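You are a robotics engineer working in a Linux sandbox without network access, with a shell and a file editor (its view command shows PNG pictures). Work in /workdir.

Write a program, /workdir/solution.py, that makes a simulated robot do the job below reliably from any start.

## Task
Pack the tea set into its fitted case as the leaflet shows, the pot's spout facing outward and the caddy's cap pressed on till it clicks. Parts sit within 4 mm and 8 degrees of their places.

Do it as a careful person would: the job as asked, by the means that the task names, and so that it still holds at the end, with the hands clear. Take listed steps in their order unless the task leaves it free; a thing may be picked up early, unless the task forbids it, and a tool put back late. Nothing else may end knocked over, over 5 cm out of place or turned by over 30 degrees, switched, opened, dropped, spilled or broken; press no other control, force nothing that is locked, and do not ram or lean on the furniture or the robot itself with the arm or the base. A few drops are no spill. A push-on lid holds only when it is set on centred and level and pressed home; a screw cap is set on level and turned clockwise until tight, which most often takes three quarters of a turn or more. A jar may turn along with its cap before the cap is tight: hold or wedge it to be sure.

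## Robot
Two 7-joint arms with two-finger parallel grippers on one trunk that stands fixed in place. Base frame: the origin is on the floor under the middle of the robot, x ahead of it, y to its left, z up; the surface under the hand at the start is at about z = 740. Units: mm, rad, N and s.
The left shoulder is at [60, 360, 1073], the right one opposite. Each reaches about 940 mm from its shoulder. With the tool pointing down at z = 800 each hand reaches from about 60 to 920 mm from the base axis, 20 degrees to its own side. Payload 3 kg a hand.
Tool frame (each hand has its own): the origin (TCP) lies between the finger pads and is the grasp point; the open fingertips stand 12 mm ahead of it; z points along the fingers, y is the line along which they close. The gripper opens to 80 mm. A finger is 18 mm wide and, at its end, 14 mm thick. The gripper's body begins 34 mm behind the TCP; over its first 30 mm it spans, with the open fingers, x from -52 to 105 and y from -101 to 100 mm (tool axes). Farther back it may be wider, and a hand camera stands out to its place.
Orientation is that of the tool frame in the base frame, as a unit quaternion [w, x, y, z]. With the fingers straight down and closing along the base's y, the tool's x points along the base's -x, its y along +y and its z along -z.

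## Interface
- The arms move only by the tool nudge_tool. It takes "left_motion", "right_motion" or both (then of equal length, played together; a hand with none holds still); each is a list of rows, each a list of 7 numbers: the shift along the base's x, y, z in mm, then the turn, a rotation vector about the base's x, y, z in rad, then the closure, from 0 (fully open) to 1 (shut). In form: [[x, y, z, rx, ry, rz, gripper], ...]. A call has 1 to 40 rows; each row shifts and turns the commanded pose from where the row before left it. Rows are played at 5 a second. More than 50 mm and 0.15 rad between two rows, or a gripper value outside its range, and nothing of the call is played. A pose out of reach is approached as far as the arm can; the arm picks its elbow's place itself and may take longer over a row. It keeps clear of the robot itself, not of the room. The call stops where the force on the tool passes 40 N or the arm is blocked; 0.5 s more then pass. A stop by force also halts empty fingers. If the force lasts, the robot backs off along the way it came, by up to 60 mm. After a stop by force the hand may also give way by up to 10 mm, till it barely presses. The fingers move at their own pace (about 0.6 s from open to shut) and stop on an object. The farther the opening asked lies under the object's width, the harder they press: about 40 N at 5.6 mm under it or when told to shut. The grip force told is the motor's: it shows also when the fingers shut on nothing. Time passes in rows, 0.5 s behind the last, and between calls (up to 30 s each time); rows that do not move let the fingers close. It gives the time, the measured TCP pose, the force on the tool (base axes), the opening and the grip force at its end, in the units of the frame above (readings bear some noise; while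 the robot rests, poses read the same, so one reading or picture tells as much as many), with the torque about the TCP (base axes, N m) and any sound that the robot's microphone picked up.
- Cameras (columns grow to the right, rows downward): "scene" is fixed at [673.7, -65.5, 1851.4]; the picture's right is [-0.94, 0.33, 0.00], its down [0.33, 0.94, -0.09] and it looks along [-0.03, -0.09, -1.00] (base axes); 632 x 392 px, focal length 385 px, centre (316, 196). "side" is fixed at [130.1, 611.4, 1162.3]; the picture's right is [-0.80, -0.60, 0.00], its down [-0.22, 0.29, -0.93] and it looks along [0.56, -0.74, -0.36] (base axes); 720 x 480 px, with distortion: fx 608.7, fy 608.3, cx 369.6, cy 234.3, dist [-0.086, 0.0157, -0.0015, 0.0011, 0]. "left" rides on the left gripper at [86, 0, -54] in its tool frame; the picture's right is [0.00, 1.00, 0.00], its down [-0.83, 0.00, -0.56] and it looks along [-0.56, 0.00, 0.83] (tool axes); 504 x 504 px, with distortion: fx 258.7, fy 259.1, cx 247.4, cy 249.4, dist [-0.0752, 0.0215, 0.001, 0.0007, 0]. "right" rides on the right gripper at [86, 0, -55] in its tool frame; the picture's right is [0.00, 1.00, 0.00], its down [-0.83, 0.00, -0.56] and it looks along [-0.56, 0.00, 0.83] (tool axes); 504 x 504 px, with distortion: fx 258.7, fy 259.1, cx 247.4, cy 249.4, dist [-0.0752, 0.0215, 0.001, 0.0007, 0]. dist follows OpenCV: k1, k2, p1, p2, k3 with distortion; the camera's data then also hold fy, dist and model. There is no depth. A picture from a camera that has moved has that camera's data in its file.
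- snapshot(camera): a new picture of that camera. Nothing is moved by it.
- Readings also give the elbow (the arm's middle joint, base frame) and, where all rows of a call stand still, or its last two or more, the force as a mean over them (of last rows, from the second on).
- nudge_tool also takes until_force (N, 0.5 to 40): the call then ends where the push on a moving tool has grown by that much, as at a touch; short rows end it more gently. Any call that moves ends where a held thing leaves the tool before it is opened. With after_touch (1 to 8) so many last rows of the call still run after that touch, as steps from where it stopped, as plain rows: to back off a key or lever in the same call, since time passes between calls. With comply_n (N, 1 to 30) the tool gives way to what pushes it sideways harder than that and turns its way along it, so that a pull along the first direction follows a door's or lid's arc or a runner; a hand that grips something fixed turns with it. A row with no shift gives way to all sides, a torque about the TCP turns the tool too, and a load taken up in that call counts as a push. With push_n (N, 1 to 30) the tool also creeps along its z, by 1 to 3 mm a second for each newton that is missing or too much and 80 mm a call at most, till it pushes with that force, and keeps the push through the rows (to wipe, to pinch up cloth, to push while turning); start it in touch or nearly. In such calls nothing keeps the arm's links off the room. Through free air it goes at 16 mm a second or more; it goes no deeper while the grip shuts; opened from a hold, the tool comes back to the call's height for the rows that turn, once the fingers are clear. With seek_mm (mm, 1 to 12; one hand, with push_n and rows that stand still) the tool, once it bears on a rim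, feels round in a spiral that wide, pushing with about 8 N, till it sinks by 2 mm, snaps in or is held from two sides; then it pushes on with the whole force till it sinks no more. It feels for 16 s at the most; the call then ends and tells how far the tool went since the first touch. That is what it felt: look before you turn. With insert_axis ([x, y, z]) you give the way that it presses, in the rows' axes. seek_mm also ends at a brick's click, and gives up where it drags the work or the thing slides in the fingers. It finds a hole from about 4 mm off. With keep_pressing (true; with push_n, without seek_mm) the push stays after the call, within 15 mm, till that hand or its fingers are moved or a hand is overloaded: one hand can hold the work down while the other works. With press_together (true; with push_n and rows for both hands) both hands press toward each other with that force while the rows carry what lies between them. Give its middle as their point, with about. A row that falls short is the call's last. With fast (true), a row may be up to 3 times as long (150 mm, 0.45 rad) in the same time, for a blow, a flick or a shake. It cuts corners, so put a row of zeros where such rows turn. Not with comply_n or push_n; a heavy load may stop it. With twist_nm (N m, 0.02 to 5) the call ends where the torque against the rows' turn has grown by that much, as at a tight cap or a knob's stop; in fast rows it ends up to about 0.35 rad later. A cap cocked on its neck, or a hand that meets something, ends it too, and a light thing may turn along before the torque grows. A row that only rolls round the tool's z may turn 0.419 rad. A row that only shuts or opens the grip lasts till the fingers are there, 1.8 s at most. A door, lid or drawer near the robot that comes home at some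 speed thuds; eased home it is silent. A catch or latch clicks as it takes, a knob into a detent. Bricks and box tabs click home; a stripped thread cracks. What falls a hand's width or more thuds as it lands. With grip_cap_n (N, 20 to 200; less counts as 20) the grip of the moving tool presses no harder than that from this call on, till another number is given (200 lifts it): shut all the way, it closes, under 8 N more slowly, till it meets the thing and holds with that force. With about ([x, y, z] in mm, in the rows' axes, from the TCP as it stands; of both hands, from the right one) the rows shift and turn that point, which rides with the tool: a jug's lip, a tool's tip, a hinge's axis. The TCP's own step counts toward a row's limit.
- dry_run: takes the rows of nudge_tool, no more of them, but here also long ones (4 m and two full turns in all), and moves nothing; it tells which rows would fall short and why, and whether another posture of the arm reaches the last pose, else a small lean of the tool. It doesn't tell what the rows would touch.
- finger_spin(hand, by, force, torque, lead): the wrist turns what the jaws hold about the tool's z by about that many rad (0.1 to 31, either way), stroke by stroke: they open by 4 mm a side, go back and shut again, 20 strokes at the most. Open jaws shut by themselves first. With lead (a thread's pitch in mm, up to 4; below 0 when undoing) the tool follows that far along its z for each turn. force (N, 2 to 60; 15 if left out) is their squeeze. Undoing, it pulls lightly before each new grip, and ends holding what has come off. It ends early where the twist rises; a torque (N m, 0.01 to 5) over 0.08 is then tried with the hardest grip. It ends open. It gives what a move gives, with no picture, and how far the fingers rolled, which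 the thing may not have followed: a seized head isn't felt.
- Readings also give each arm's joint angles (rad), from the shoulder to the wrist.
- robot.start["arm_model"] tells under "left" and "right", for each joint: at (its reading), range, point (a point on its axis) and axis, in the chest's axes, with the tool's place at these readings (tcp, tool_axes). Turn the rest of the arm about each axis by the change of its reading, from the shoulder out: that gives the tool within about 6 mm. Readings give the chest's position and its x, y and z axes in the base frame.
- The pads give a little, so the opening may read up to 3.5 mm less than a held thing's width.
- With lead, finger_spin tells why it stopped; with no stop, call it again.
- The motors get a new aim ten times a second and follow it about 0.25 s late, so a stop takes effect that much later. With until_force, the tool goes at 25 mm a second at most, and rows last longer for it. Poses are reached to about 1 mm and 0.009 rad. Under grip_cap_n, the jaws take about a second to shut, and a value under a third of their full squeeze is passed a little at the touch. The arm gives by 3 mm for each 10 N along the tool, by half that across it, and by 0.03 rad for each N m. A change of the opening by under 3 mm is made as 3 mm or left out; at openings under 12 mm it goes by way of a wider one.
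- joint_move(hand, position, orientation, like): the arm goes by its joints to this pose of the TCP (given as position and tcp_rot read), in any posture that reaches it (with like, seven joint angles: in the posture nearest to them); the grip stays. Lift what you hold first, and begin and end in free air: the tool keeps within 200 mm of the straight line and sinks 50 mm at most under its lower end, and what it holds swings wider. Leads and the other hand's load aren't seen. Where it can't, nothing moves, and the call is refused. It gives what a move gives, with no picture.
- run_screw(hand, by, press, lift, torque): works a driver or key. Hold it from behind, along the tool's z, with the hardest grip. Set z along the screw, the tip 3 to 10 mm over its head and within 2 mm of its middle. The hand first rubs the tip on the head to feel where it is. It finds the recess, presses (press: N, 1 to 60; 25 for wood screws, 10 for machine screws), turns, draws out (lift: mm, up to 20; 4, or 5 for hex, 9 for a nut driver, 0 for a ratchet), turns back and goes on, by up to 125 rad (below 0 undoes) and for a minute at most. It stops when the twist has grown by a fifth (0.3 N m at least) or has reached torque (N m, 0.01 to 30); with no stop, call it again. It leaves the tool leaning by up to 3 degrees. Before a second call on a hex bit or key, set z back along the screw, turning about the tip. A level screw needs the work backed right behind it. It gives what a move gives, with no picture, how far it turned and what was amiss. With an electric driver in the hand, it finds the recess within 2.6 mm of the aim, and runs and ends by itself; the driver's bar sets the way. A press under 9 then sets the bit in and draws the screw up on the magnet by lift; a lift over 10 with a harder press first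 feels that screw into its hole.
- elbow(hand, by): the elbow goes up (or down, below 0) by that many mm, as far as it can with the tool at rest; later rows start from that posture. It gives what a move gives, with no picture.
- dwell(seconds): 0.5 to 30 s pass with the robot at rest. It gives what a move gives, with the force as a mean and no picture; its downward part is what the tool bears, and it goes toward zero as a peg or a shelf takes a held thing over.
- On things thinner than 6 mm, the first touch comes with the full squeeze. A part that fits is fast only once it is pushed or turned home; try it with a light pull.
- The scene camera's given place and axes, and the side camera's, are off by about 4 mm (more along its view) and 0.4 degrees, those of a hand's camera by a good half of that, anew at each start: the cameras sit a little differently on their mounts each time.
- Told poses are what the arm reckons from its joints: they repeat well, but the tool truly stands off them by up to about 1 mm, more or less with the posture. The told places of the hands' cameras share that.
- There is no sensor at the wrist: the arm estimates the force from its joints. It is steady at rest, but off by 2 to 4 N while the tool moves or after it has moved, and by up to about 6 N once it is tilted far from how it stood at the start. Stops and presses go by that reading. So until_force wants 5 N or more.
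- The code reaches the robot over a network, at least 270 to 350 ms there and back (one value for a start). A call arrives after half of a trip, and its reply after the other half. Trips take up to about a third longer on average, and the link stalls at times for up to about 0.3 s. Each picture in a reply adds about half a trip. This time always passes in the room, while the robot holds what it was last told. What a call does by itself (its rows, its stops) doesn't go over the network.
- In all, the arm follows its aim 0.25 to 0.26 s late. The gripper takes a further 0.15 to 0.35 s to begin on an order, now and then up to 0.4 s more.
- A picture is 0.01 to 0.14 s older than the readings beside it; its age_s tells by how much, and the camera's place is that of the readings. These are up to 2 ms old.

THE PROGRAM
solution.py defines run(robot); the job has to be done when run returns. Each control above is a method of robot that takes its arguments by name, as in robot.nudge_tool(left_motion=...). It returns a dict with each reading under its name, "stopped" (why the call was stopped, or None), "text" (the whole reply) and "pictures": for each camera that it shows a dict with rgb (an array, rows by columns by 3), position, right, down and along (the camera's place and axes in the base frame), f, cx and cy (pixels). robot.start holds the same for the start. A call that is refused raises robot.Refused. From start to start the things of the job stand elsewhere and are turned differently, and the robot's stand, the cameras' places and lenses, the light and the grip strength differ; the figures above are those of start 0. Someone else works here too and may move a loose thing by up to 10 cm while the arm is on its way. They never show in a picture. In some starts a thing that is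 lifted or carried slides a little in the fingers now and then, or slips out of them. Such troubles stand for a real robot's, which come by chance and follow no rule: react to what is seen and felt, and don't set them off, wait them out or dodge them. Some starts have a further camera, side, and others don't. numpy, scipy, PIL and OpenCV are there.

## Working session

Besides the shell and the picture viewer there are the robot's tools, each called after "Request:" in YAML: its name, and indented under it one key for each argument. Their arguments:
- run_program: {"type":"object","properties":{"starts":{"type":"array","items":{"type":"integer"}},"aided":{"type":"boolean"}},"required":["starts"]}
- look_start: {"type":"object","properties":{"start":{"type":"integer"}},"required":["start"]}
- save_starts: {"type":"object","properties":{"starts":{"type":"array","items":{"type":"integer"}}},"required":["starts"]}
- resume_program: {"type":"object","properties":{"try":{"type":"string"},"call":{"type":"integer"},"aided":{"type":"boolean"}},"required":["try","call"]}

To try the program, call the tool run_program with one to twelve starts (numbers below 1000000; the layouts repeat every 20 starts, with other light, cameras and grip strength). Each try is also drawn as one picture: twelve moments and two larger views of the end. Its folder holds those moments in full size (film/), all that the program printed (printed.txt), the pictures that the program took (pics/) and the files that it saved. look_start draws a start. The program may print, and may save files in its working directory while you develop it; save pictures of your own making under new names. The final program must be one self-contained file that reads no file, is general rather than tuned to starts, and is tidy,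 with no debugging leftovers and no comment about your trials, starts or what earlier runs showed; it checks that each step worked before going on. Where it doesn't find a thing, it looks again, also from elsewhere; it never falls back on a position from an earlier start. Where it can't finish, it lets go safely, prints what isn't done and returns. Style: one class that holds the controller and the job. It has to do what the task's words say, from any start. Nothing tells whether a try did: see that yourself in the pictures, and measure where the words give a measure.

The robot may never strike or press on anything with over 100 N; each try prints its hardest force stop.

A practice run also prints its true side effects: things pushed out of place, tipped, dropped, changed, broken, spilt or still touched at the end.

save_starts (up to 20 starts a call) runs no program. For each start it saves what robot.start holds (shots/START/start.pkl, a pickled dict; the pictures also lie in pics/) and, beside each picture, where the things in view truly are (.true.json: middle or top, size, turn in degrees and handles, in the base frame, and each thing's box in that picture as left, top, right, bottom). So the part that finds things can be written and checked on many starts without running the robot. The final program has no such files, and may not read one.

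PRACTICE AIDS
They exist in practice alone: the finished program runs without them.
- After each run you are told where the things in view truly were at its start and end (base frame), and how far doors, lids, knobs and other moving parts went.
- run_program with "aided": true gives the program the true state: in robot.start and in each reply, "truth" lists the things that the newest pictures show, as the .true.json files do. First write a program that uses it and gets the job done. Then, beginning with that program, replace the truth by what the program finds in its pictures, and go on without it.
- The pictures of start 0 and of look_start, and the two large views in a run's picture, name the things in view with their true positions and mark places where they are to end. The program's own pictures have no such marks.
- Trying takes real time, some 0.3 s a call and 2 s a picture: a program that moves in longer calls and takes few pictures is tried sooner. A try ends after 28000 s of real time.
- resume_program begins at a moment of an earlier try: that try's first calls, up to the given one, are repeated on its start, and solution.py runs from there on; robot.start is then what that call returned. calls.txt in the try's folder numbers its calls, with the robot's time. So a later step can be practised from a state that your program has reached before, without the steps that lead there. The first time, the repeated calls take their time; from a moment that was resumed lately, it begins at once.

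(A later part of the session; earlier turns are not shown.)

```bash
cd /workdir; for d in runs/053_start*; do echo "== $(basename $d) $(grep -c PACKED $d/log.txt) packed"; grep -E "DROP|PRINT|Traceback|Error|PASS.*call|RELAY" $d/log.txt | grep -v "is packed\|slipped out" | awk '{ if ($2=="plan") { k=$4" "$6; if (k!=last) printf("%s[%s %s] ", "", $4, $6); last=k } else if ($2=="DROP") { printf("DROP(%s %s) ", $3, ($4=="low"?"low":"way")); last="" } else { $1="";$2=""; sub("Setback: the ",""); printf("%s ", $0); last="" } }' | fold -w 220; echo; done
```

```text
== 053_start240 17 packed
  lid is not where it was. DROP(saucer low)   saucer does not sit right. DROP(tongs low)   tongs does not sit right. [tongs RELAY] [tongs PASS] DROP(brush low)   brush does not sit right. 
== 053_start242 17 packed
  saucer could not be reached round. [saucer RELAY] DROP(saucer low) DROP(tongs way) [tongs RELAY] [tongs PASS] DROP(brush low) 
== 053_start244 11 packed
DROP(saucer low)   saucer can not be moved from where it seems to lie.   saucer can not be moved from where it seems to lie.   saucer can not be moved from where it seems to lie.   saucer can not be moved from where it s
eems to lie.   saucer can not be moved from where it seems to lie.   saucer can not be moved from where it seems to lie.   saucer can not be moved from where it seems to lie.   saucer can not be moved from where it seems
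 to lie.   saucer can not be moved from where it seems to lie.   saucer can not be moved from where it seems to lie.   saucer can not be moved from where it seems to lie.   saucer can not be moved from where it seems to 
lie. [saucer RELAY]   saucer is not where it was.   Not packed: saucer, saucer, saucer, saucer, tongs, brush. 
== 053_start245 17 packed
[saucer RELAY] DROP(saucer way) [saucer RELAY] DROP(saucer way) [saucer RELAY] DROP(tongs way) [tongs RELAY] [tongs PASS] DROP(brush way) 
== 053_start248 17 packed
  caddy is not where it was. [cup RELAY]   cup was not gripped. [cup RELAY]   cup was not gripped. [cup RELAY] DROP(saucer way) [saucer RELAY] DROP(tongs way)   tongs lies on its side. [tongs RELAY] [tongs PASS]   left h
and did not get hold of the tongs.   tongs lies on its side. [tongs PASS] [tongs RELAY] [tongs PASS] DROP(brush way) 
== 053_start249 17 packed
  left hand was held up on its way.   caddy is not where it was. [saucer RELAY] DROP(saucer way) [saucer RELAY] DROP(saucer low) DROP(tongs way) [tongs RELAY] [tongs PASS] DROP(brush way)   brush lies on its side. [brush
 PASS]   The sieve no longer sits right. [sieve RELAY]   sieve was not gripped. [sieve RELAY]   sieve was not gripped.   sieve was not found.   sieve was not found.   sieve is not where it was. [sieve RELAY]   sieve is n
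ot where it was.   sieve can not be moved from where it seems to lie. [sieve RELAY]   sieve is not where it was.   sieve can not be moved from where it seems to lie. [sieve RELAY]   sieve is not where it was.   right han
d was held up on its way. [sieve RELAY]   sieve is not where it was. [sieve RELAY]   sieve is not where it was.   Not packed: sieve. 
== 053_start251 17 packed
  sieve is not where it was. DROP(saucer way) DROP(saucer low) [saucer RELAY]   saucer has shifted between the fingers. [saucer RELAY] DROP(saucer low)   left hand was held up on its way. [saucer RELAY] DROP(saucer low) 
[saucer RELAY] DROP(tongs way) DROP(brush way)   brush has slid too far to be put in. 
== 053_start252 17 packed
DROP(saucer low) [saucer RELAY]   left arm has no room to come down.   left arm has no room to come down.   left arm has no room to come down. [saucer RELAY] DROP(saucer low)   saucer does not sit right. DROP(tongs way) 
[tongs RELAY] [tongs PASS] 
== 053_start255 17 packed
[saucer RELAY] DROP(saucer way) [saucer RELAY] [tongs RELAY] DROP(tongs way) [tongs RELAY] DROP(brush way) 
== 053_start257 17 packed
  jug is not where it was. [saucer RELAY] DROP(saucer way) [saucer RELAY]   saucer was not gripped. [saucer RELAY] DROP(saucer way) DROP(tongs way) DROP(brush low)   brush does not sit right. [brush RELAY]   brush lies o
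n its side. [brush PASS] 
```

```bash
cd /workdir && sed -n '/DROP/,$p' runs/053_start244/log.txt | grep -v "case #" | cut -c1-170 | head -70
```

```text
 807.7 DROP saucer low case [-20.7 -73.6  72.9]
 809.9 PRINT Setback: the saucer slipped out of the fingers.
 809.9 -- attempt at call 424 [ 11 -39 -22 151 -15  67  -1] [ 52  22 -35 122  22  42  14]
 820.2   inplace #114 11 False True e0.42 c0.74 s0.41 mm489 [-19.3 -67.9 -28.4] t1.6 y-91
 836.9   near [ 602.9 -174.1  849.7] #119 []
 836.9 refound [('saucer', '[ 602.1 -168.   769.7] t177.0 y-0', 0.59, '| truth d[-2.  -0.2  2.7] t180 y-180.0')] []
 836.9 PRINT Setback: the saucer can not be moved from where it seems to lie.
 836.9 -- attempt at call 443 [ 11 -39 -22 151 -15  67  -1] [ 39  23 -32 112  16  63  -1]
 867.4   inplace #120 11 False True e0.42 c0.77 s0.41 mm472 [-19.2 -67.9 -28.3] t1.8 y-0
 884.0   near [ 602.  -168.2  765.7] #125 []
 884.0 refound [('saucer', '[ 602.1 -168.4  769.9] t172.7 y92', 0.59, '| truth d[-2.1  0.1  2.9] t180 y-180.0')] []
 884.0 PRINT Setback: the saucer can not be moved from where it seems to lie.
 884.0 -- attempt at call 462 [ 11 -39 -22 151 -15  66  -1] [ 32  22 -24 111  12  64   2]
 925.0   inplace #126 11 False True e0.44 c0.80 s0.43 mm487 [-19.2 -68.1 -28.6] t0.9 y0
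 941.5   near [ 601.9 -167.9  765.9] #131 []
 941.5 refound [('saucer', '[ 602.4 -168.   768.9] t177.8 y0', 0.55, '| truth d[-1.7 -0.1  1.8] t180 y-180.0')] []
 941.5 PRINT Setback: the saucer can not be moved from where it seems to lie.
 941.5 -- attempt at call 481 [ 11 -39 -22 151 -15  67  -1] [ 26  21 -17 112  10  62   4]
 968.6   inplace #132 11 False True e0.42 c0.73 s0.40 mm455 [-19.1 -68.1 -28.4] t1.7 y-90
 984.9   near [ 602.3 -168.1  764.8] #137 []
 984.9 refound [('saucer', '[ 602.  -167.9  767.6] t175.5 y92', 0.58, '| truth d[-1.9  0.4  0.6] t180 y-180.0')] []
 984.9 PRINT Setback: the saucer can not be moved from where it seems to lie.
 984.9 -- attempt at call 500 [ 11 -39 -22 151 -15  66  -1] [ 20  21 -11 112   7  62   6]
1026.0   inplace #138 11 False True e0.44 c0.65 s0.38 mm488 [-19.5 -68.  -28.1] t1.5 y179
1042.2   near [ 602.1 -167.6  763.6] #143 []
1042.2 refound [('saucer', '[ 602.7 -167.8  767.9] t177.2 y1', 0.6, '| truth d[-1.4  0.4  0.8] t180 y-180.0')] []
1042.2 PRINT Setback: the saucer can not be moved from where it seems to lie.
1042.2 -- attempt at call 519 [ 11 -39 -22 151 -15  67  -1] [ 14  20  -4 112   5  62   8]
1069.7   inplace #144 11 False True e0.43 c0.78 s0.41 mm486 [-19.6 -68.  -28.2] t1.2 y90
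1085.9   near [ 602.6 -167.6  763.8] #149 []
1085.9 refound [('saucer', '[ 602.8 -167.9  767.6] t177.0 y1', 0.57, '| truth d[-1.3  0.2  0.6] t180 y-180.0')] []
1085.9 PRINT Setback: the saucer can not be moved from where it seems to lie.
1085.9 -- attempt at call 538 [ 11 -39 -22 151 -15  66  -1] [  7  20   4 112   2  62   9]
1113.8   inplace #150 11 False True e0.40 c0.78 s0.39 mm454 [-19.2 -67.7 -28.4] t2.0 y90
1130.0   near [ 602.7 -167.8  763.6] #155 []
1130.0 refound [('saucer', '[ 602.7 -168.1  767.8] t176.3 y2', 0.6, '| truth d[-1.5  0.1  0.8] t180 y-180.0')] []
1130.0 PRINT Setback: the saucer can not be moved from where it seems to lie.
1130.0 -- attempt at call 557 [ 11 -39 -22 151 -15  66  -1] [  1  20  10 112  -1  61  12]
1156.7   inplace #156 11 False True e0.40 c0.78 s0.39 mm452 [-19.5 -68.  -27.9] t1.8 y89
1172.9   near [ 602.5 -167.9  763.8] #161 []
1172.9 refound [('saucer', '[ 602.3 -168.   769.1] t177.7 y1', 0.58, '| truth d[-1.8 -0.1  2.1] t180 y-180.0')] []
1172.9 PRINT Setback: the saucer can not be moved from where it seems to lie.
1172.9 -- attempt at call 576 [ 11 -39 -22 151 -15  66  -1] [ -5  21  16 112  -3  62  13]
1199.1   inplace #162 11 False True e0.41 c0.72 s0.39 mm487 [-19.9 -68.  -28.1] t1.5 y179
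1215.5   near [ 602.2 -168.1  765.1] #167 []
1215.5 refound [('saucer', '[ 602.9 -167.9  767.3] t178.0 y0', 0.61, '| truth d[-1.2  0.2  0.3] t180 y-180.0')] []
1215.5 PRINT Setback: the saucer can not be moved from where it seems to lie.
1215.5 -- attempt at call 595 [ 11 -39 -22 151 -15  66  -1] [-12  22  24 112  -6  62  15]
1240.6   inplace #168 11 False True e0.42 c0.71 s0.39 mm457 [-19.3 -68.  -28.4] t1.4 y90
1256.7   near [ 602.8 -167.8  763.3] #173 []
1256.7 refound [('saucer', '[ 602.3 -168.2  768.2] t175.7 y92', 0.56, '| truth d[-1.7  0.1  1.2] t180 y-180.0')] []
1256.7 PRINT Setback: the saucer can not be moved from where it seems to lie.
1256.7 -- attempt at call 614 [ 11 -39 -22 151 -15  66  -1] [-17  23  30 112  -9  62  17]
1297.3   inplace #174 11 False True e0.44 c0.52 s0.32 mm486 [-19.4 -68.  -28.4] t1.2 y-90
1313.4   near [ 602.3 -167.9  764.2] #179 []
1313.4 refound [('saucer', '[ 602.4 -168.   767.8] t175.8 y2', 0.51, '| truth d[-1.6  0.3  0.7] t180 y-180.0')] []
1313.4 PRINT Setback: the saucer can not be moved from where it seems to lie.
1313.4 -- attempt at call 633 [ 11 -39 -22 151 -15  66  -1] [-24  25  37 111 -13  63  20]
1343.3   inplace #180 11 False True e0.42 c0.46 s0.28 mm457 [-19.3 -68.1 -28.2] t1.8 y0
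1359.5   near [ 602.4 -167.7  763.7] #185 ['saucer']
1426.9 found sau0.82 sau0.79 sau0.76 bru0.79 ton0.66 missing ['saucer']
1522.2 found sau0.82 sau0.79 sau0.76 bru0.79 ton0.66 missing ['saucer']
1559.9   near [ 623.1 -174.8  787.7] #217 []
1559.9 refound [('saucer', '[ 603.3 -167.2  766.2] t177.0 y0', 0.62, '| truth d[-0.5  0.9 -0.8] t180 y-180.0')] []
1559.9 PRINT Setback: the saucer can not be moved from where it seems to lie.
1559.9 -- attempt at call 752 [  1 -37 -13 151  -9  65  -6] [-122  -37  124  106   33   71  -12]
1600.2   inplace #218 11 False True e0.42 c0.71 s0.40 mm488 [-19.6 -68.1 -28.1] t1.4 y-90
1616.5   near [ 603.5 -167.1  762.2] #223 []
1616.5 refound [('saucer', '[ 714.  -112.   802.5] t47.5 y178', 0.53, '| truth d[113.   55.9  42.2] t180 y-180.0')] []
1616.5 plan 11 saucer right RELAY [ 700.  -334.9  758. ] c20.7 lean 0 27 tilt 48 21 w50 open 66 head -2 45 call 772
```

```bash
cd /workdir; ls; cat build.sh; wc -l src/*; cp -r src src_053 2>/dev/null; cat runs/053_start249/log.txt | head -200
```

```text
build.sh
dev
exp.py
final_035.py
final_045.py
final_049.py
pics
runs
shots
solution.py
src
src_010
src_024
src_027
src_035
src_042
src_043
src_045
src_049
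start0
view
#!/bin/sh
# build.sh [dev [STRESS [RUN CALL]]]
cd /workdir; cat src/p[1-6].py > solution.py
if [ "$1" = dev ]; then
  cat src/dev.py >> solution.py
  echo "STOP = ${STOP:-999}; STRESS = ${2:-0}; STRESS_KINDS = '${KINDS:-caddy jug pot sieve infuser lid cap cup saucer tongs brush}'.split()" >> solution.py
  [ -n "$3" ] && python3 -c "
import pickle; print('RESUME_CALL = $4; RESUME =', repr(pickle.load(open('/workdir/runs/$3/states.pkl','rb'))[$4]))" >> solution.py
fi
python3 -c "import solution" && rm -f log.txt; wc -l solution.py
   108 src/dev.py
   179 src/p1.py
   151 src/p2.py
   200 src/p3.py
   385 src/p4.py
   322 src/p5.py
   765 src/p6.py
  2110 total
   0.0 -- attempt at call 0 [ 18  10   5 105  -1  64  23] [ -4 -20   1 142   0  58  -3]
  50.6    dry left hand would fall short: row 6 (row 6: the arm is stretched; short by 57.0 mm and 0.035 rad; no clear posture reaches the last pose from here; it d
  61.3    stop 44 left None [657.1, -173.0, 904.9] [-0.1, 0.8, -0.1] gap 79.9 ['left hand out of reach, approached as far as the arm can: row 19 (row 19: the arm is stretched; short by 4.0 mm and 0.052 rad)']
  66.7 PRINT Setback: the left hand was held up on its way.
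  66.7 -- attempt at call 44 [39 70  7 31 -2 81 70] [-17 -36   3 152   2  65 -15]
 119.9    dry left hand would fall short: row 6 (row 6: the arm is stretched; short by 57.0 mm and 0.035 rad; no clear posture reaches the last pose from here; it d
 130.6    dry left hand would fall short: row 3 (row 3: the arm is stretched; short by 6.0 mm and 0.14 rad; no clear posture reaches the last pose from here; it doe
 153.8 found cup0.68 cup0.70 cup0.64 cup0.71 jug0.78 lid0.81 pot0.62 cap0.85 cad0.74 sau0.81 sau0.81 sau0.82 sau0.82 sie0.83 bru0.78 ton0.73 inf0.53 missing []
 187.2 plan 0 caddy right direct c4.8 lean 3 20 tilt 20 0 w44 open 60 head 98 105 call 107
 196.1   study #41 True [ 790.2 -575.8  746.7] t19.4 y-13 s0.72 e0.74 | truth d[-0.   1.2  0. ] t19 y-30.0
 196.1 plan 0 caddy right direct c4.5 lean 1 20 tilt 19 0 w44 open 60 head 91 105 call 113
 203.5   study #42 False [ 790.2 -575.8  746.7] t19.4 y-13 s0.06 e0.06 | truth d[-73.   28.2   5. ] t0 y4.0
 203.5 PRINT Setback: the caddy is not where it was.
 203.5 -- attempt at call 116 [ -5 -37  -7 152  -5  65 -10] [-31  58  21  67 -21  57 -99]
 213.1    dry right hand would fall short: row 1 (row 1: the arm is stretched; short by 101.0 mm and 0.14 rad; no clear posture reaches the last pose from here)
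 213.1    dry right hand would fall short: row 1, 2 (row 1: the arm is stretched; short by 75.0 mm and 0.0 rad; no clear posture reaches the last pose from here; it
 213.1   case #43 False [0. 0. 0. 0. 0. 0.]
 213.1   near [ 790.  -585.8  775. ] #44 []
 213.1 refound [('caddy', '[ 863.4 -613.7  740.3] t0.0 y-11', 0.77, '| truth d[0.4 0.3 0.4] t0 y4.0')] []
 213.1 plan 0 caddy right direct c4.9 lean 20 20 tilt 0 0 w44 open 60 head -11 30 call 125
 218.6   study #45 True [ 863.2 -613.7  740. ] t0.1 y-11 s0.86 e0.91 | truth d[0.1 0.3 0. ] t0 y4.0
 218.6 plan 0 caddy right direct c4.9 lean 20 20 tilt 0 0 w44 open 60 head -11 30 call 128
 225.5   study #46 True [ 863.4 -613.8  739.8] t0.1 y-10 s0.84 e0.88 | truth d[ 0.3  0.2 -0.1] t0 y4.0
 231.0   study #47 True [ 864.1 -614.1  740.3] t0.0 y-13 s0.85 e0.89 | truth d[ 1.1 -0.1  0.3] t0 y4.0
 233.4   gap 42.8
 244.0   load #48 [-0.2  0.   0.2 -0.  -0.3  0. ] e0.93 gap 42.8 err [ -1.2  -0.2 -42.    0.1  -0.1  -0.3]
 244.0   case #48 True [-0.7  0.7 -0.   0.   0.   0.2]
 246.5   load #49 [ 0.  -0.   0.  -0.   0.   0.1] e0.94 gap 42.8 err [ -0.2   0.6 -31.6   0.1  -0.1  -0. ]
 246.5   case #49 True [-0.2 -0.2 -0.1  0.   0.   0. ]
 252.8   release [ 0.2  0.2  0.8 -0.   0.1 -0.1] [0.2, 0.1, 1.7] call 144
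 259.9   case #50 True [ 0.1 -0.   0.   0.   0.  -0. ]
 259.9   inplace #50 0 True True e0.92 c0.79 s0.88 mm302 [ 52.1 -99.8 -28. ] t0.5 y30
 259.9 PACKED 1 caddy [ 52.1 -99.8 -28. ] t0.5 y30 | truth d[-0.3  0.4  0.2] t0 y43.0 cpu 41
 259.9 -- attempt at call 149 [ -5 -37  -7 152  -5  65 -10] [-10  30  19 114  -3  18 -22]
 259.9 plan 1 jug right direct c1.5 lean 0 0 tilt 0 0 w51 open 67 head 89 90 call 150
 268.5   study #52 True [ 764.9 -354.4  749.5] t0.0 y-90 s0.86 e0.90 | truth d[-0.1  0.6  0.5] t0 y-90.0
 268.5 plan 1 jug right direct c1.5 lean 0 0 tilt 0 0 w51 open 67 head 90 90 call 156
 276.3   study #53 True [ 764.9 -354.3  749.4] t0.0 y-90 s0.69 e0.81 | truth d[-0.1  0.7  0.4] t0 y-90.0
 281.4   study #54 True [ 765.1 -354.2  749.4] t0.0 y-90 s0.80 e0.87 | truth d[0.1 0.8 0.4] t0 y-90.0
 283.8   gap 49.0
 293.2   load #55 [-0.4  0.  -0.8 -0.  -0.1 -0.1] e0.90 gap 49.0 err [  0.4   0.1 -41.9  -0.1   0.1  -0.1]
 293.2   case #55 True [0.2 0.3 0.  0.  0.  0. ]
 295.7   load #56 [ 0.2  0.  -0.2 -0.1 -0.  -0. ] e0.92 gap 49.0 err [  0.3   0.2 -31.8   0.3  -0.3  -0.1]
 295.7   case #56 True [-0.3  0.   0.   0.   0.  -0. ]
 302.0   release [ 0.3  0.2  1.4  0.3 -0.1  0.1] [-0.2, 0.3, 0.7] call 172
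 318.4   case #57 True [ 0.3 -0.1  0.   0.  -0.  -0. ]
 318.4   inplace #57 1 True True e0.90 c0.78 s0.88 mm768 [ 52.1 -27.9 -27.8] t0.2 y-90
 318.4 PACKED 2 jug [ 52.1 -27.9 -27.8] t0.2 y-90 | truth d[0.1 0.8 0.4] t0 y-90.0 cpu 44
 318.4 -- attempt at call 183 [ -5 -37  -7 152  -5  65 -10] [ -3  35  19  99 -13  47 -39]
 323.9 plan 2 pot left direct c5.7 lean 0 0 tilt 0 0 w59 open 75 head -181 -90 call 185
 334.1   study #61 True [769.2 125.7 749.1] t0.0 y-1 s0.66 e0.83 | truth d[ 0.2 -1.3  0.3] t0 y179.0
 334.1 plan 2 pot left direct c5.7 lean 0 0 tilt 0 0 w59 open 75 head -181 -90 call 191
 342.4   study #62 True [769.3 125.8 749.3] t0.0 y-2 s0.50 e0.85 | truth d[ 0.3 -1.2  0.4] t0 y179.0
 347.5   study #63 True [769.1 125.8 749. ] t0.0 y-1 s0.56 e0.88 | truth d[ 0.1 -1.2  0.2] t0 y179.0
 349.9   gap 58.7
 357.7   load #64 [ 0.3 -0.1 -0.1  0.1  0.1 -0.1] e0.89 gap 58.7 err [  0.7  -1.2 -42.7  -0.3  -0.2   0.3]
 357.7   case #64 True [ 0.6 -0.9 -0.   0.  -0.  -0.1]
 360.2   load #65 [ 0.1 -0.1 -0.   0.1  0.  -0.1] e0.90 gap 58.7 err [ -0.5   0.1 -31.8  -0.1   0.1  -0.5]
 360.2   case #65 True [ 0.1 -0.3 -0.  -0.  -0.  -0. ]
 366.5   release [ 0.4 -0.3  1.  -0.2 -0.4  0. ] [0.2, -0.6, 0.3] call 206
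 383.0   case #66 True [-0.2  0.4 -0.1  0.  -0.   0. ]
 383.0   inplace #66 2 True True e0.74 c0.61 s0.63 mm1194 [ 52.9  74.  -28.1] t0.3 y90
 383.0 PACKED 3 pot [ 52.9  74.  -28.1] t0.3 y90 | truth d[ 0.5 -0.3  0.1] t0 y-90.0 cpu 49
 383.0 -- attempt at call 217 [ 32  54   0  64   1  61 -29] [-22 -37   8 151   5  65 -18]
 392.1 plan 3 sieve right direct c2.4 lean 0 0 tilt 0 0 w54 open 70 head 53 45 call 219
 398.5   study #69 True [ 706.1 -528.6  749. ] t0.0 y-157 s0.84 e0.87 | truth d[0.1 0.4 0.1] t0 y-91.0
 398.5 plan 3 sieve right direct c2.4 lean 0 0 tilt 0 0 w54 open 70 head 53 45 call 223
 406.5   study #70 True [ 705.9 -528.5  749. ] t0.0 y-157 s0.89 e0.92 | truth d[-0.1  0.5  0.1] t0 y-91.0
 411.8   study #71 True [ 705.8 -528.6  749.1] t0.0 y-159 s0.89 e0.93 | truth d[-0.2  0.4  0.2] t0 y-91.0
 414.2   gap 52.6
 422.0   load #72 [ 0.  -0.1  0.1 -0.1  0.1  0. ] e0.85 gap 52.6 err [ -0.1   0.4 -27.   -0.   -0.   -0.2]
 422.0   case #72 True [-0.6  0.6 -0.2  0.  -0.   0.1]
 424.5   load #73 [-0. -0.  0. -0. -0.  0.] e0.86 gap 52.6 err [  0.6   0.  -18.   -0.1  -0.   -0. ]
 424.5   case #73 True [ 0.1  0.1  0.2  0.  -0.  -0. ]
 429.4   release [-0.8  0.5  1.   0.1  0.1  0. ] [0.8, -0.4, 2.9] call 238
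 436.4   case #74 True [ 0.   0.1  0.1  0.  -0.   0. ]
 436.4   inplace #74 3 True True e0.87 c0.90 s0.84 mm377 [ 51.5 -27.4  17.4] t0.4 y-165
 436.4 PACKED 4 sieve [ 51.5 -27.4  17.4] t0.4 y-165 | truth d[-0.6  0.2  0.7] t0 y-99.0 cpu 52
 436.4 -- attempt at call 243 [  8 -39 -19 152 -13  66  -2] [  8  35   9  93  -7  52 -26]
 441.6 plan 4 infuser left direct c6.5 lean 0 0 tilt 0 0 w41 open 57 head -43 -45 call 245
 445.9   study #75 True [805.5 218.7 749. ] t0.0 y2 s0.66 e0.70 | truth d[ 0.5 -0.3  0.1] t0 y-18.0
 445.9 plan 4 infuser left direct c6.5 lean 0 0 tilt 0 0 w41 open 57 head -43 -45 call 248
 453.8   study #76 True [805.4 218.7 749.1] t0.0 y5 s0.73 e0.77 | truth d[ 0.4 -0.3  0.3] t0 y-18.0
 459.1   study #77 True [805.6 219.  749.2] t0.0 y4 s0.73 e0.77 | truth d[ 0.6 -0.   0.4] t0 y-18.0
 461.5   gap 40.3
 469.1   load #78 [-0.4  0.   0.2  0.  -0.2  0. ] e0.78 gap 40.3 err [  0.2   0.5 -42.8  -0.1   0.2  -0.4]
 469.1   case #78 True [ 0.5 -0.5  0.1 -0.  -0.  -0.1]
 471.6   load #79 [-0.1  0.   0.1  0.  -0.1 -0. ] e0.81 gap 40.3 err [ -0.4   0.  -32.9  -0.    0.3   0.5]
 471.6   case #79 True [ 0.3  0.1 -0.1 -0.  -0.  -0. ]
 478.1   release [ 0.   0.2  1.2  0.1 -0.2  0.1] [-0.2, -1.3, 1.8] call 263
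 485.3   case #80 True [-0.1 -0.1 -0.1 -0.  -0.  -0. ]
 485.3   inplace #80 4 True True e0.77 c0.92 s0.72 mm232 [52.7 74.4 -5.6] t1.1 y1
 485.3 PACKED 5 infuser [52.7 74.4 -5.6] t1.1 y1 | truth d[ 0.2 -0.5  0.7] t0 y-22.0 cpu 55
 485.3 -- attempt at call 268 [ 36  62  -7  46   6  73 -13] [-11 -36  -2 151  -1  65 -12]
 492.4 plan 5 lid right direct c3.1 lean 0 0 tilt 0 0 w13 open 29 head 75 75 call 270
 499.9   study #81 True [677.5  50.2 749.2] t0.0 y0 s0.85 e0.91 | truth d[-0.5  0.2  0.3] t0 y-90.0
 499.9 plan 5 lid right direct c3.1 lean 0 0 tilt 0 0 w13 open 29 head 75 75 call 274
 507.4   study #82 True [677.5  50.3 749.1] t0.0 y1 s0.68 e0.82 | truth d[-0.5  0.3  0.2] t0 y-90.0
 512.6   study #83 True [677.3  49.6 749.5] t0.0 y-2 s0.48 e0.80 | truth d[-0.7 -0.4  0.6] t0 y-90.0
 514.4   gap 12.1
 521.0   load #84 [ 0.3 -0.  -0.1 -0.  -0.  -0. ] e0.85 gap 12.1 err [ -0.1   1.  -21.7   0.3   0.1  -0.2]
 521.0   case #84 True [-0.6  0.6  0.1  0.   0.   0.1]
 523.5   load #85 [ 0.1 -0.  -0.1 -0.  -0.  -0. ] e0.86 gap 12.1 err [  0.3   0.5 -10.8   0.3   0.1  -0.1]
 523.5   case #85 True [-0.  -0.1 -0.   0.  -0.  -0. ]
 527.6   release [-0.8 -1.   1.   0.5  0.1  0.1] [0.3, 0.5, 1.4] call 289
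 534.7   case #86 True [ 0.1  0.   0.   0.  -0.   0.1]
 534.7   inplace #86 5 True True e0.93 c0.91 s0.85 mm175 [52.  75.5 24.8] t0.5 y0
 534.7 PACKED 6 lid [52.  75.5 24.8] t0.5 y0 | truth d[-0.2  0.9  0.2] t0 y-91.0 cpu 57
 534.7 -- attempt at call 294 [ 15 -40 -26 151 -17  67   2] [ 10  41  17  82 -13  58 -45]
 534.7 plan 6 cap right direct c5.1 lean 0 0 tilt 0 0 w45 open 61 head 29 60 call 295
 542.5   study #87 True [ 797.7 -424.5  749.6] t0.0 y-1 s0.83 e0.89 
 542.5 plan 6 cap right direct c5.0 lean 0 0 tilt 0 0 w45 open 61 head 29 60 call 299
 549.6   study #88 True [ 797.7 -424.6  749.2] t0.0 y-2 s0.82 e0.90 
 554.9   study #89 True [ 797.6 -424.8  749.4] t0.0 y-2 s0.83 e0.91 
 557.3   gap 44.5
 564.3   load #90 [ 0.1 -0.   0.  -0.   0.2 -0. ] e0.93 gap 44.5 err [  0.3   0.7 -25.7   0.   -0.1   0.3]
 564.3   case #90 True [-0.1 -0.1  0.   0.   0.  -0. ]
 566.8   load #91 [ 0.2 -0.  -0.1 -0.   0.1  0. ] e0.92 gap 44.5 err [  0.2  -0.4 -16.3   0.1  -0.2  -0.2]
 566.8   case #91 True [ 0.1  0.   0.   0.   0.  -0. ]
 577.5    stop 321 right None [725.2, -248.3, 822.8] [0.5, -1.3, 10.8] gap 44.5 ['heard: snap']
 579.9   pressed True [3.3, -0.7, 1.1]
 581.2   release [ 0.5  0.5  0.7 -0.1 -0.1 -0.1] [0.6, -0.4, 0.9] call 323
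 588.3   case #92 True [ 0.1 -0.1 -0.1  0.  -0.   0. ]
 588.3   inplace #92 6 True True e0.73 c0.98 s0.67 mm180 [  51.8 -100.2   21.5] t1.1 y30
 588.3 PACKED 7 cap [  51.8 -100.2   21.5] t1.1 y30  cpu 59
 588.3 -- attempt at call 328 [ 15 -40 -26 151 -17  67   2] [ -1  33  12  98  -9  50 -45]
 606.5   case #93 True [-0.1  0.1 -0.1  0.   0.  -0. ]
 606.5   inplace #93 3 True True e0.86 c0.81 s0.84 mm988 [ 51.5 -27.3  17.7] t0.3 y-164
 606.5   inplace #96 5 True True e0.55 c0.74 s0.54 mm485 [51.4 74.8 25.7] t1.3 y0
 615.8   case #97 True [ 0.  -0.2  0.   0.  -0.  -0. ]
 615.8   inplace #97 3 True True e0.88 c0.87 s0.85 mm391 [ 51.5 -27.3  17.5] t0.1 y-165
 615.8   LIP #97 1.8 yaw -88.2 | truth d[-0.5  0.9  0.2] t0 y-90.0
 615.8 plan 7 cup right direct c3.4 lean 0 0 tilt 0 0 w50 open 66 head 44 45 call 345
 627.1   study #98 True [ 684.8 -439.9  749.6] t0.0 y-2 s0.68 e0.71 | truth d[-0.2  0.1  0.6] t0 y-90.0
 627.1 plan 7 cup right direct c3.4 lean 0 0 tilt 0 0 w50 open 66 head 43 45 call 348
 635.3   study #99 True [ 684.7 -439.8  749.4] t0.0 y-2 s0.77 e0.81 | truth d[-0.3  0.2  0.4] t0 y-90.0
 640.6   study #100 True [ 684.7 -439.7  749.4] t0.0 y-3 s0.80 e0.84 | truth d[-0.3  0.3  0.4] t0 y-90.0
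 643.0   gap 48.6
 654.4   load #101 [-0.7  0.1  0.1 -0.   0.4  0. ] e0.80 gap 48.6 err [ -0.4  -0.5 -42.2   0.2  -0.4  -0.2]
 654.4   case #101 True [-0.1  0.2 -0.1 -0.   0.   0.1]
 656.9   load #102 [ 0.   0.   0.  -0.1  0.3  0. ] e0.80 gap 48.6 err [ -0.2  -0.3 -31.6   0.4  -0.7  -0.1]
 656.9   case #102 True [ 0.   0.2 -0.1  0.   0.   0. ]
 663.2   release [ 0.6 -0.5  0.8  0.1 -0.1 -0.3] [0.6, -1.8, 0.5] call 364
 670.0   case #103 True [-0.1  0.2 -0.   0.   0.  -0. ]
 670.0   inplace #103 7 True True e0.74 c0.78 s0.70 mm260 [-19.2 101.1 -27.3] t0.1 y0
 670.0 PACKED 8 cup [-19.2 101.1 -27.3] t0.1 y0 | truth d[-1.5 -0.2  0.7] t0 y-88.0 cpu 72
 670.0 -- attempt at call 369 [ 15 -40 -26 151 -17  67   2] [ 16  34  13 100 -10  46 -11]
 670.0 plan 8 cup right direct c3.3 lean 0 0 tilt 0 0 w50 open 66 head 55 60 call 370
 681.1   study #104 True [ 679.4 -354.9  749.6] t0.0 y-125 s0.69 e0.72 | truth d[-0.6  0.1  0.6] t0 y-90.0
 681.1 plan 8 cup right direct c3.3 lean 0 0 tilt 0 0 w50 open 66 head 55 60 call 373
 689.7   study #105 True [ 679.5 -354.8  749.3] t0.0 y-128 s0.74 e0.78 | truth d[-0.5  0.2  0.3] t0 y-90.0
 695.0   study #106 True [ 679.5 -354.6  749.3] t0.0 y-126 s0.79 e0.83 | truth d[-0.5  0.4  0.3] t0 y-90.0
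 697.4   gap 48.2
 707.8   load #107 [-0.2 -0.  -0.  -0.  -0.2  0. ] e0.83 gap 48.2 err [  0.1   0.5 -41.9  -0.4   0.1   0. ]
 707.8   case #107 True [ 0.1 -0.5  0.   0.   0.   0. ]
 710.3   load #108 [-0.   0.   0.1 -0.  -0.1  0. ] e0.81 gap 48.2 err [ -0.2   0.3 -31.7  -0.1  -0.2   0.1]
 710.3   case #108 True [-0.   0.   0.1  0.   0.   0. ]
 716.6   release [0.3 0.1 1.4 0.2 0.1 0.4] [0.7, 1.3, 1.8] call 389
 723.4   case #109 True [-0.   0.5 -0.   0.   0.  -0. ]
 723.4   inplace #109 8 True True e0.73 c0.83 s0.69 mm256 [-19.   35.8 -27.3] t0.8 y-120
 723.4 PACKED 9 cup [-19.   35.8 -27.3] t0.8 y-120 | truth d[-0.3  0.3  0.7] t0 y-82.0 cpu 81
 723.4 -- attempt at call 394 [ 15 -40 -26 151 -17  67   2] [  9  31  15 106 -11  45 -31]
 731.6 plan 9 cup left direct c3.2 lean 0 0 tilt 0 0 w50 open 66 head -78 -75 call 396
 736.1   study #110 True [675.3 140.3 750. ] t0.0 y-9 s0.65 e0.69 | truth d[0.3 0.3 1. ] t0 y-90.0
 736.1 plan 9 cup left direct c3.2 lean 0 0 tilt 0 0 w50 open 66 head -69 -75 call 399
 744.2   study #111 True [675.3 140.2 750.1] t0.0 y-5 s0.71 e0.75 | truth d[0.3 0.2 1.1] t0 y-90.0
 749.3   study #112 True [675.4 139.8 749.5] t0.0 y-9 s0.78 e0.82 | truth d[ 0.4 -0.2  0.5] t0 y-90.0
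 751.7   gap 48.6
 758.3   load #113 [ 0.2 -0.1 -0.1 -0.   0.6  0.1] e0.79 gap 48.6 err [  0.3   1.1 -40.2  -0.3   0.    0.2]
 758.3   case #113 True [ 0.5 -1.3  0.   0.  -0.  -0.2]
 760.8   load #114 [ 0.3  0.  -0.2  0.   0.3  0.1] e0.81 gap 48.6 err [ -0.2  -0.6 -30.6  -0.5  -0.    0.1]
 760.8   case #114 True [ 0.2 -0.1  0.1  0.  -0.   0. ]
 766.9   release [ 0.9 -0.5  1.2 -0.1 -0.1 -0.1] [0.0, -0.4, 1.0] call 414
 773.5   case #115 True [-0.1  0.1 -0.   0.  -0.  -0. ]
 773.5   inplace #115 9 True True e0.71 c0.64 s0.59 mm280 [-19.3 101.  -16.8] t0.7 y-15
 773.5 PACKED 10 cup [-19.3 101.  -16.8] t0.7 y-15 | truth d[-0.3  0.6  1.4] t0 y-99.0 cpu 87
 773.5 -- attempt at call 419 [ 46  43 -15  84  14  54 -47] [-14 -37   1 152   1  65 -14]
 773.5 plan 10 cup left direct c4.1 lean 0 0 tilt 0 0 w50 open 66 head -79 -90 call 420
 779.3   study #116 True [731.5 225.8 750.1] t0.0 y-9 s0.65 e0.68 | truth d[ 0.5 -0.2  1.1] t0 y-173.0
 779.3 plan 10 cup left direct c4.1 lean 0 0 tilt 0 0 w50 open 66 head -69 -75 call 423
 787.4   study #117 True [731.4 225.7 749.7] t0.0 y-11 s0.69 e0.73 | truth d[ 0.4 -0.3  0.7] t0 y-173.0
 792.7   study #118 True [731.6 225.1 749.3] t0.0 y-9 s0.73 e0.76 | truth d[ 0.6 -0.9  0.3] t0 y-173.0
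 795.1   gap 48.1
 804.7   load #119 [ 0.4 -0.  -0.3  0.   0.4  0.1] e0.78 gap 48.1 err [ -0.6   0.7 -41.2  -0.5  -0.4  -0. ]
 804.7   case #119 True [ 0.4  0.3 -0.  -0.  -0.   0.1]
 807.2   load #120 [ 0.3 -0.1 -0.2  0.   0.3  0.1] e0.77 gap 48.1 err [  0.4   0.1 -30.6  -0.2   0.3   0.1]
 807.2   case #120 True [-0.1  0.1 -0.   0.  -0.  -0. ]
 813.3   release [ 0.4 -0.3  1.4 -0.1 -0.   0. ] [0.0, 0.5, 4.3] call 439
 820.2   case #121 True [-0.1 -0.1  0.1  0.  -0.  -0. ]
 820.2   inplace #121 10 True True e0.74 c0.43 s0.45 mm276 [-19.3  36.  -17.1] t1.9 y-14
 820.2 PACKED 11 cup [-19.3  36.  -17.1] t1.9 y-14 | truth d[0.7 0.2 1.1] t0 y-175.0 cpu 90
 820.2 -- attempt at call 444 [ 48  51 -15  69  14  61 -43] [-14 -37   1 152   1  65 -14]
 826.5 plan 11 saucer right direct c9.5 lean 0 0 tilt 0 0 w50 open 66 head 96 -0 call 446
 834.5   study #122 True [ 594.9 -354.5  749.3] t0.0 y6 s0.85 e0.88 | truth d[-0.1  0.5  0.3] t0 y-84.0
 834.5 plan 11 saucer right direct c9.5 lean 0 0 tilt 0 0 w50 open 66 head 96 -0 call 450
 841.6   study #123 True [ 594.9 -354.4  749. ] t0.0 y6 s0.84 e0.88 | truth d[-0.1  0.6  0. ] t0 y-84.0
 846.7   study #124 True [ 594.9 -354.5  749. ] t0.0 y6 s0.81 e0.88 | truth d[-0.1  0.5  0.1] t0 y-84.0
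 849.1   gap 49.0
 856.9   load #125 [-0.4 -0.  -0.1 -0.  -0.  -0.2] e0.82 gap 49.0 err [ -0.2   0.4 -41.8   0.    0.3  -0.6]
 856.9   case #125 True [-0.7  0.4 -0.1 -0.  -0.   0.1]
```

```bash
cd /workdir; cat src/p1*; 
```

```text
"""Packs the tea set into its fitted case in the order of the leaflet.

Lengths are in mm and poses are 4 x 4 matrices in the base frame. The parts and the case are found by
fitting their shapes to the edges in the hand cameras' pictures.
"""
from functools import cache
from itertools import islice, product
from types import SimpleNamespace as Record

import cv2
import numpy as np
from scipy.spatial import cKDTree
from scipy.spatial.transform import Rotation

X, Y, Z = np.eye(3)


# ---------------------------------------------------------------- poses

def pose(position=(0, 0, 0), rotation=None):
    matrix = np.eye(4)
    matrix[:3, 3] = position
    if rotation is not None:
        matrix[:3, :3] = rotation
    return matrix


def turn(axis, degrees):
    return Rotation.from_rotvec(np.radians(degrees) * np.asarray(axis, float)).as_matrix()


def carry(frame, points):
    return np.asarray(points, float) @ frame[:3, :3].T + frame[:3, 3]


def inverse(frame):
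    return pose(-frame[:3, :3].T @ frame[:3, 3], frame[:3, :3].T)


def twisted(frame, twist):
    """The frame shifted by twist[:3] and turned about its own origin by twist[3:]."""
    return pose(frame[:3, 3] + twist[:3], Rotation.from_rotvec(twist[3:]).as_matrix() @ frame[:3, :3])


def raised(frame, height):
    return pose(height * Z) @ frame


def twist_between(start, end):
    return np.r_[end[:3, 3] - start[:3, 3], Rotation.from_matrix(end[:3, :3] @ start[:3, :3].T).as_rotvec()]


def displacement(start, end):
    """How far, at the most, a point of a small part moves between two of its poses."""
    twist = twist_between(start, end)
    return np.linalg.norm(twist[:3]) + 30 * np.linalg.norm(twist[3:])


def unit(vectors):
    return vectors / (np.linalg.norm(vectors, axis=-1, keepdims=True) + 1e-12)


def angle_between(a, b):
    return np.degrees(np.arccos(np.clip(unit(a) @ unit(b), -1, 1)))


# ---------------------------------------------------------------- shapes

def ring(radius, count=40):
    angles = np.arange(count) * 2 * np.pi / count
    return radius * np.c_[np.cos(angles), np.sin(angles)]


def oblong(half_x, half_y):
    return np.array([(1, 1), (-1, 1), (-1, -1), (1, -1)]) * np.array([half_x, half_y], float)


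def rounded(half_x, half_y, radius):
    arc = np.radians([0, 22.5, 45, 67.5, 90])
    return np.vstack([np.array([sx * (half_x - radius), sy * (half_y - radius)])
                      + radius * np.c_[np.cos(arc + k * np.pi / 2), np.sin(arc + k * np.pi / 2)]
                      for k, (sx, sy) in enumerate([(1, 1), (-1, 1), (-1, -1), (1, -1)])])


def stack(levels):
    """Rings and paints from (outline, height, paint of the band that follows)."""
    return (np.array([np.c_[outline, np.full(len(outline), z)] for outline, z, _ in levels]),
            [paint for _, _, paint in levels[:-1]])


def lathe(profile):
    return stack([(ring(r), z, paint) for r, z, paint in profile])


def bar(sections):
    """A bar along x from (x, cross-section in y and z, paint of the stretch that follows)."""
    ends = [(x, 0 * outline + outline.mean(0), paint) for x, outline, paint in (sections[0], sections[-1])]
    rings, paints = stack([(outline, x, paint) for x, outline, paint in ends[:1] + sections + ends[1:]])
    return np.roll(rings, 1, 2), paints


def tube(path, paint):
    """A round tube in the xz plane from (x, z, radius)."""
    path = np.array(path, float)
    centres = np.c_[path[:, 0], np.zeros(len(path)), path[:, 1]]
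    across = np.cross(unit(np.gradient(centres, axis=0)), Y)
    circle = ring(1, 12)
    rings = centres[:, None] + path[:, 2, None, None] * (circle[:, :1] * Y + circle[:, 1:] * across[:, None])
    ends = np.repeat(centres[[0, -1], None], 12, 1)
    return np.concatenate([ends[:1], rings, ends[1:]]), [paint] * (len(path) + 1)


def subdivide(starts, ends, step):
    """Points along segments, with their directions, lengths and segment numbers."""
    lengths = np.linalg.norm(ends - starts, axis=1)
    counts = np.ceil(lengths / step - 0.01).astype(int)
    owner = np.repeat(np.arange(len(starts)), counts)
    share = (np.arange(len(owner)) - (np.cumsum(counts) - counts)[owner] + 0.5) / counts[owner]
    points = starts[owner] + share[:, None] * (ends - starts)[owner]
    return points, unit(ends - starts)[owner], lengths[owner] / counts[owner], owner


def solid(*pieces):
    """Triangles, surface samples and edge samples of lofted pieces."""
    triangles, edges, skin = [], [], []
    for rings, paints in pieces:
        after = np.roll(rings, -1, 1)
        a, b, c, d = rings[:-1], after[:-1], after[1:], rings[1:]
        areas = np.cross(c - a, d - b) / 2
        normals = unit(areas)
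        paints = np.repeat(np.array(paints)[:, None], rings.shape[1], 1)
        triangles += [np.stack(corners, 2).reshape(-1, 3, 3) for corners in ((a, b, c), (a, c, d))]
        for start, end, one, other, painted in (
                (rings[1:-1], after[1:-1], normals[:-1], normals[1:], paints[:-1] != paints[1:]),
                (a, d, np.roll(normals, 1, 1), normals, np.zeros(paints.shape, bool))):
            points, tangents, lengths, owner = subdivide(start.reshape(-1, 3), end.reshape(-1, 3), 4.0)
            one, other = one.reshape(-1, 3)[owner], other.reshape(-1, 3)[owner]
            crease = np.sum(one * other, 1) < np.cos(np.radians(50))
            edges.append((points, tangents, lengths, one, other, np.maximum(painted.ravel()[owner], 0.4 * crease)))
        near, _, _, face = subdivide(a.reshape(-1, 3), d.reshape(-1, 3), 4.0)
        far = near + (b - a + c - d).reshape(-1, 3)[face] / 2
        points, _, _, row = subdivide(near, far, 4.0)
        skin.append((points, normals.reshape(-1, 3)[face][row], paints.ravel()[face][row]))
    triangles = np.concatenate(triangles)
    facing = np.cross(triangles[:, 1] - triangles[:, 0], triangles[:, 2] - triangles[:, 0])
    keep = np.linalg.norm(facing, axis=1) > 1e-6
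    shape = Record(triangles=triangles[keep], facing=facing[keep])
    shape.points, shape.tangents, shape.lengths, shape.one, shape.other, shape.marked = map(np.concatenate, zip(*edges))
    shape.skin, shape.normals, shape.paints = map(np.concatenate, zip(*skin))
    shape.tree = cKDTree(shape.skin)
    shape.corners = np.unique(shape.triangles.reshape(-1, 3).round(2), axis=0)
    shape.middle = (shape.corners.min(0) + shape.corners.max(0)) / 2
    shape.radius = np.linalg.norm(shape.corners - shape.middle, axis=1).max()
    return shape


def hidden(shape, eye, points):
    """Which points the shape hides from the eye (all in the shape's frame)."""
    corners = shape.triangles - eye
    depth = np.einsum('ij,ij->i', corners[:, 0], shape.facing)
    corners, facing, depth = corners[depth < 0], shape.facing[depth < 0], depth[depth < 0]
    rays = points - eye
    inside = (rays * (1 - 1.0 / np.linalg.norm(rays, axis=1, keepdims=True))) @ facing.T < depth
    for k in range(3):
        inside &= rays @ np.cross(corners[:, k], corners[:, (k + 1) % 3]).T <= 0
    return inside.any(1)


def outline(shape, eye):
    """Numbers and weights of the edge samples that show from the eye (in the shape's frame)."""
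    rays = eye - shape.points
    one, other = np.einsum('ij,ij->i', rays, shape.one) > 0, np.einsum('ij,ij->i', rays, shape.other) > 0
    weights = np.where(one != other, 1.0, shape.marked * one)
    shown = np.flatnonzero(weights)
    shown = shown[~hidden(shape, eye, shape.points[shown] + 0.3 * unit(shape.one[shown] + shape.other[shown]))]
    spans = np.linalg.norm(np.cross(shape.tangents[shown], unit(rays[shown])), axis=1) * shape.lengths[shown]
    return shown, weights[shown] * spans
```

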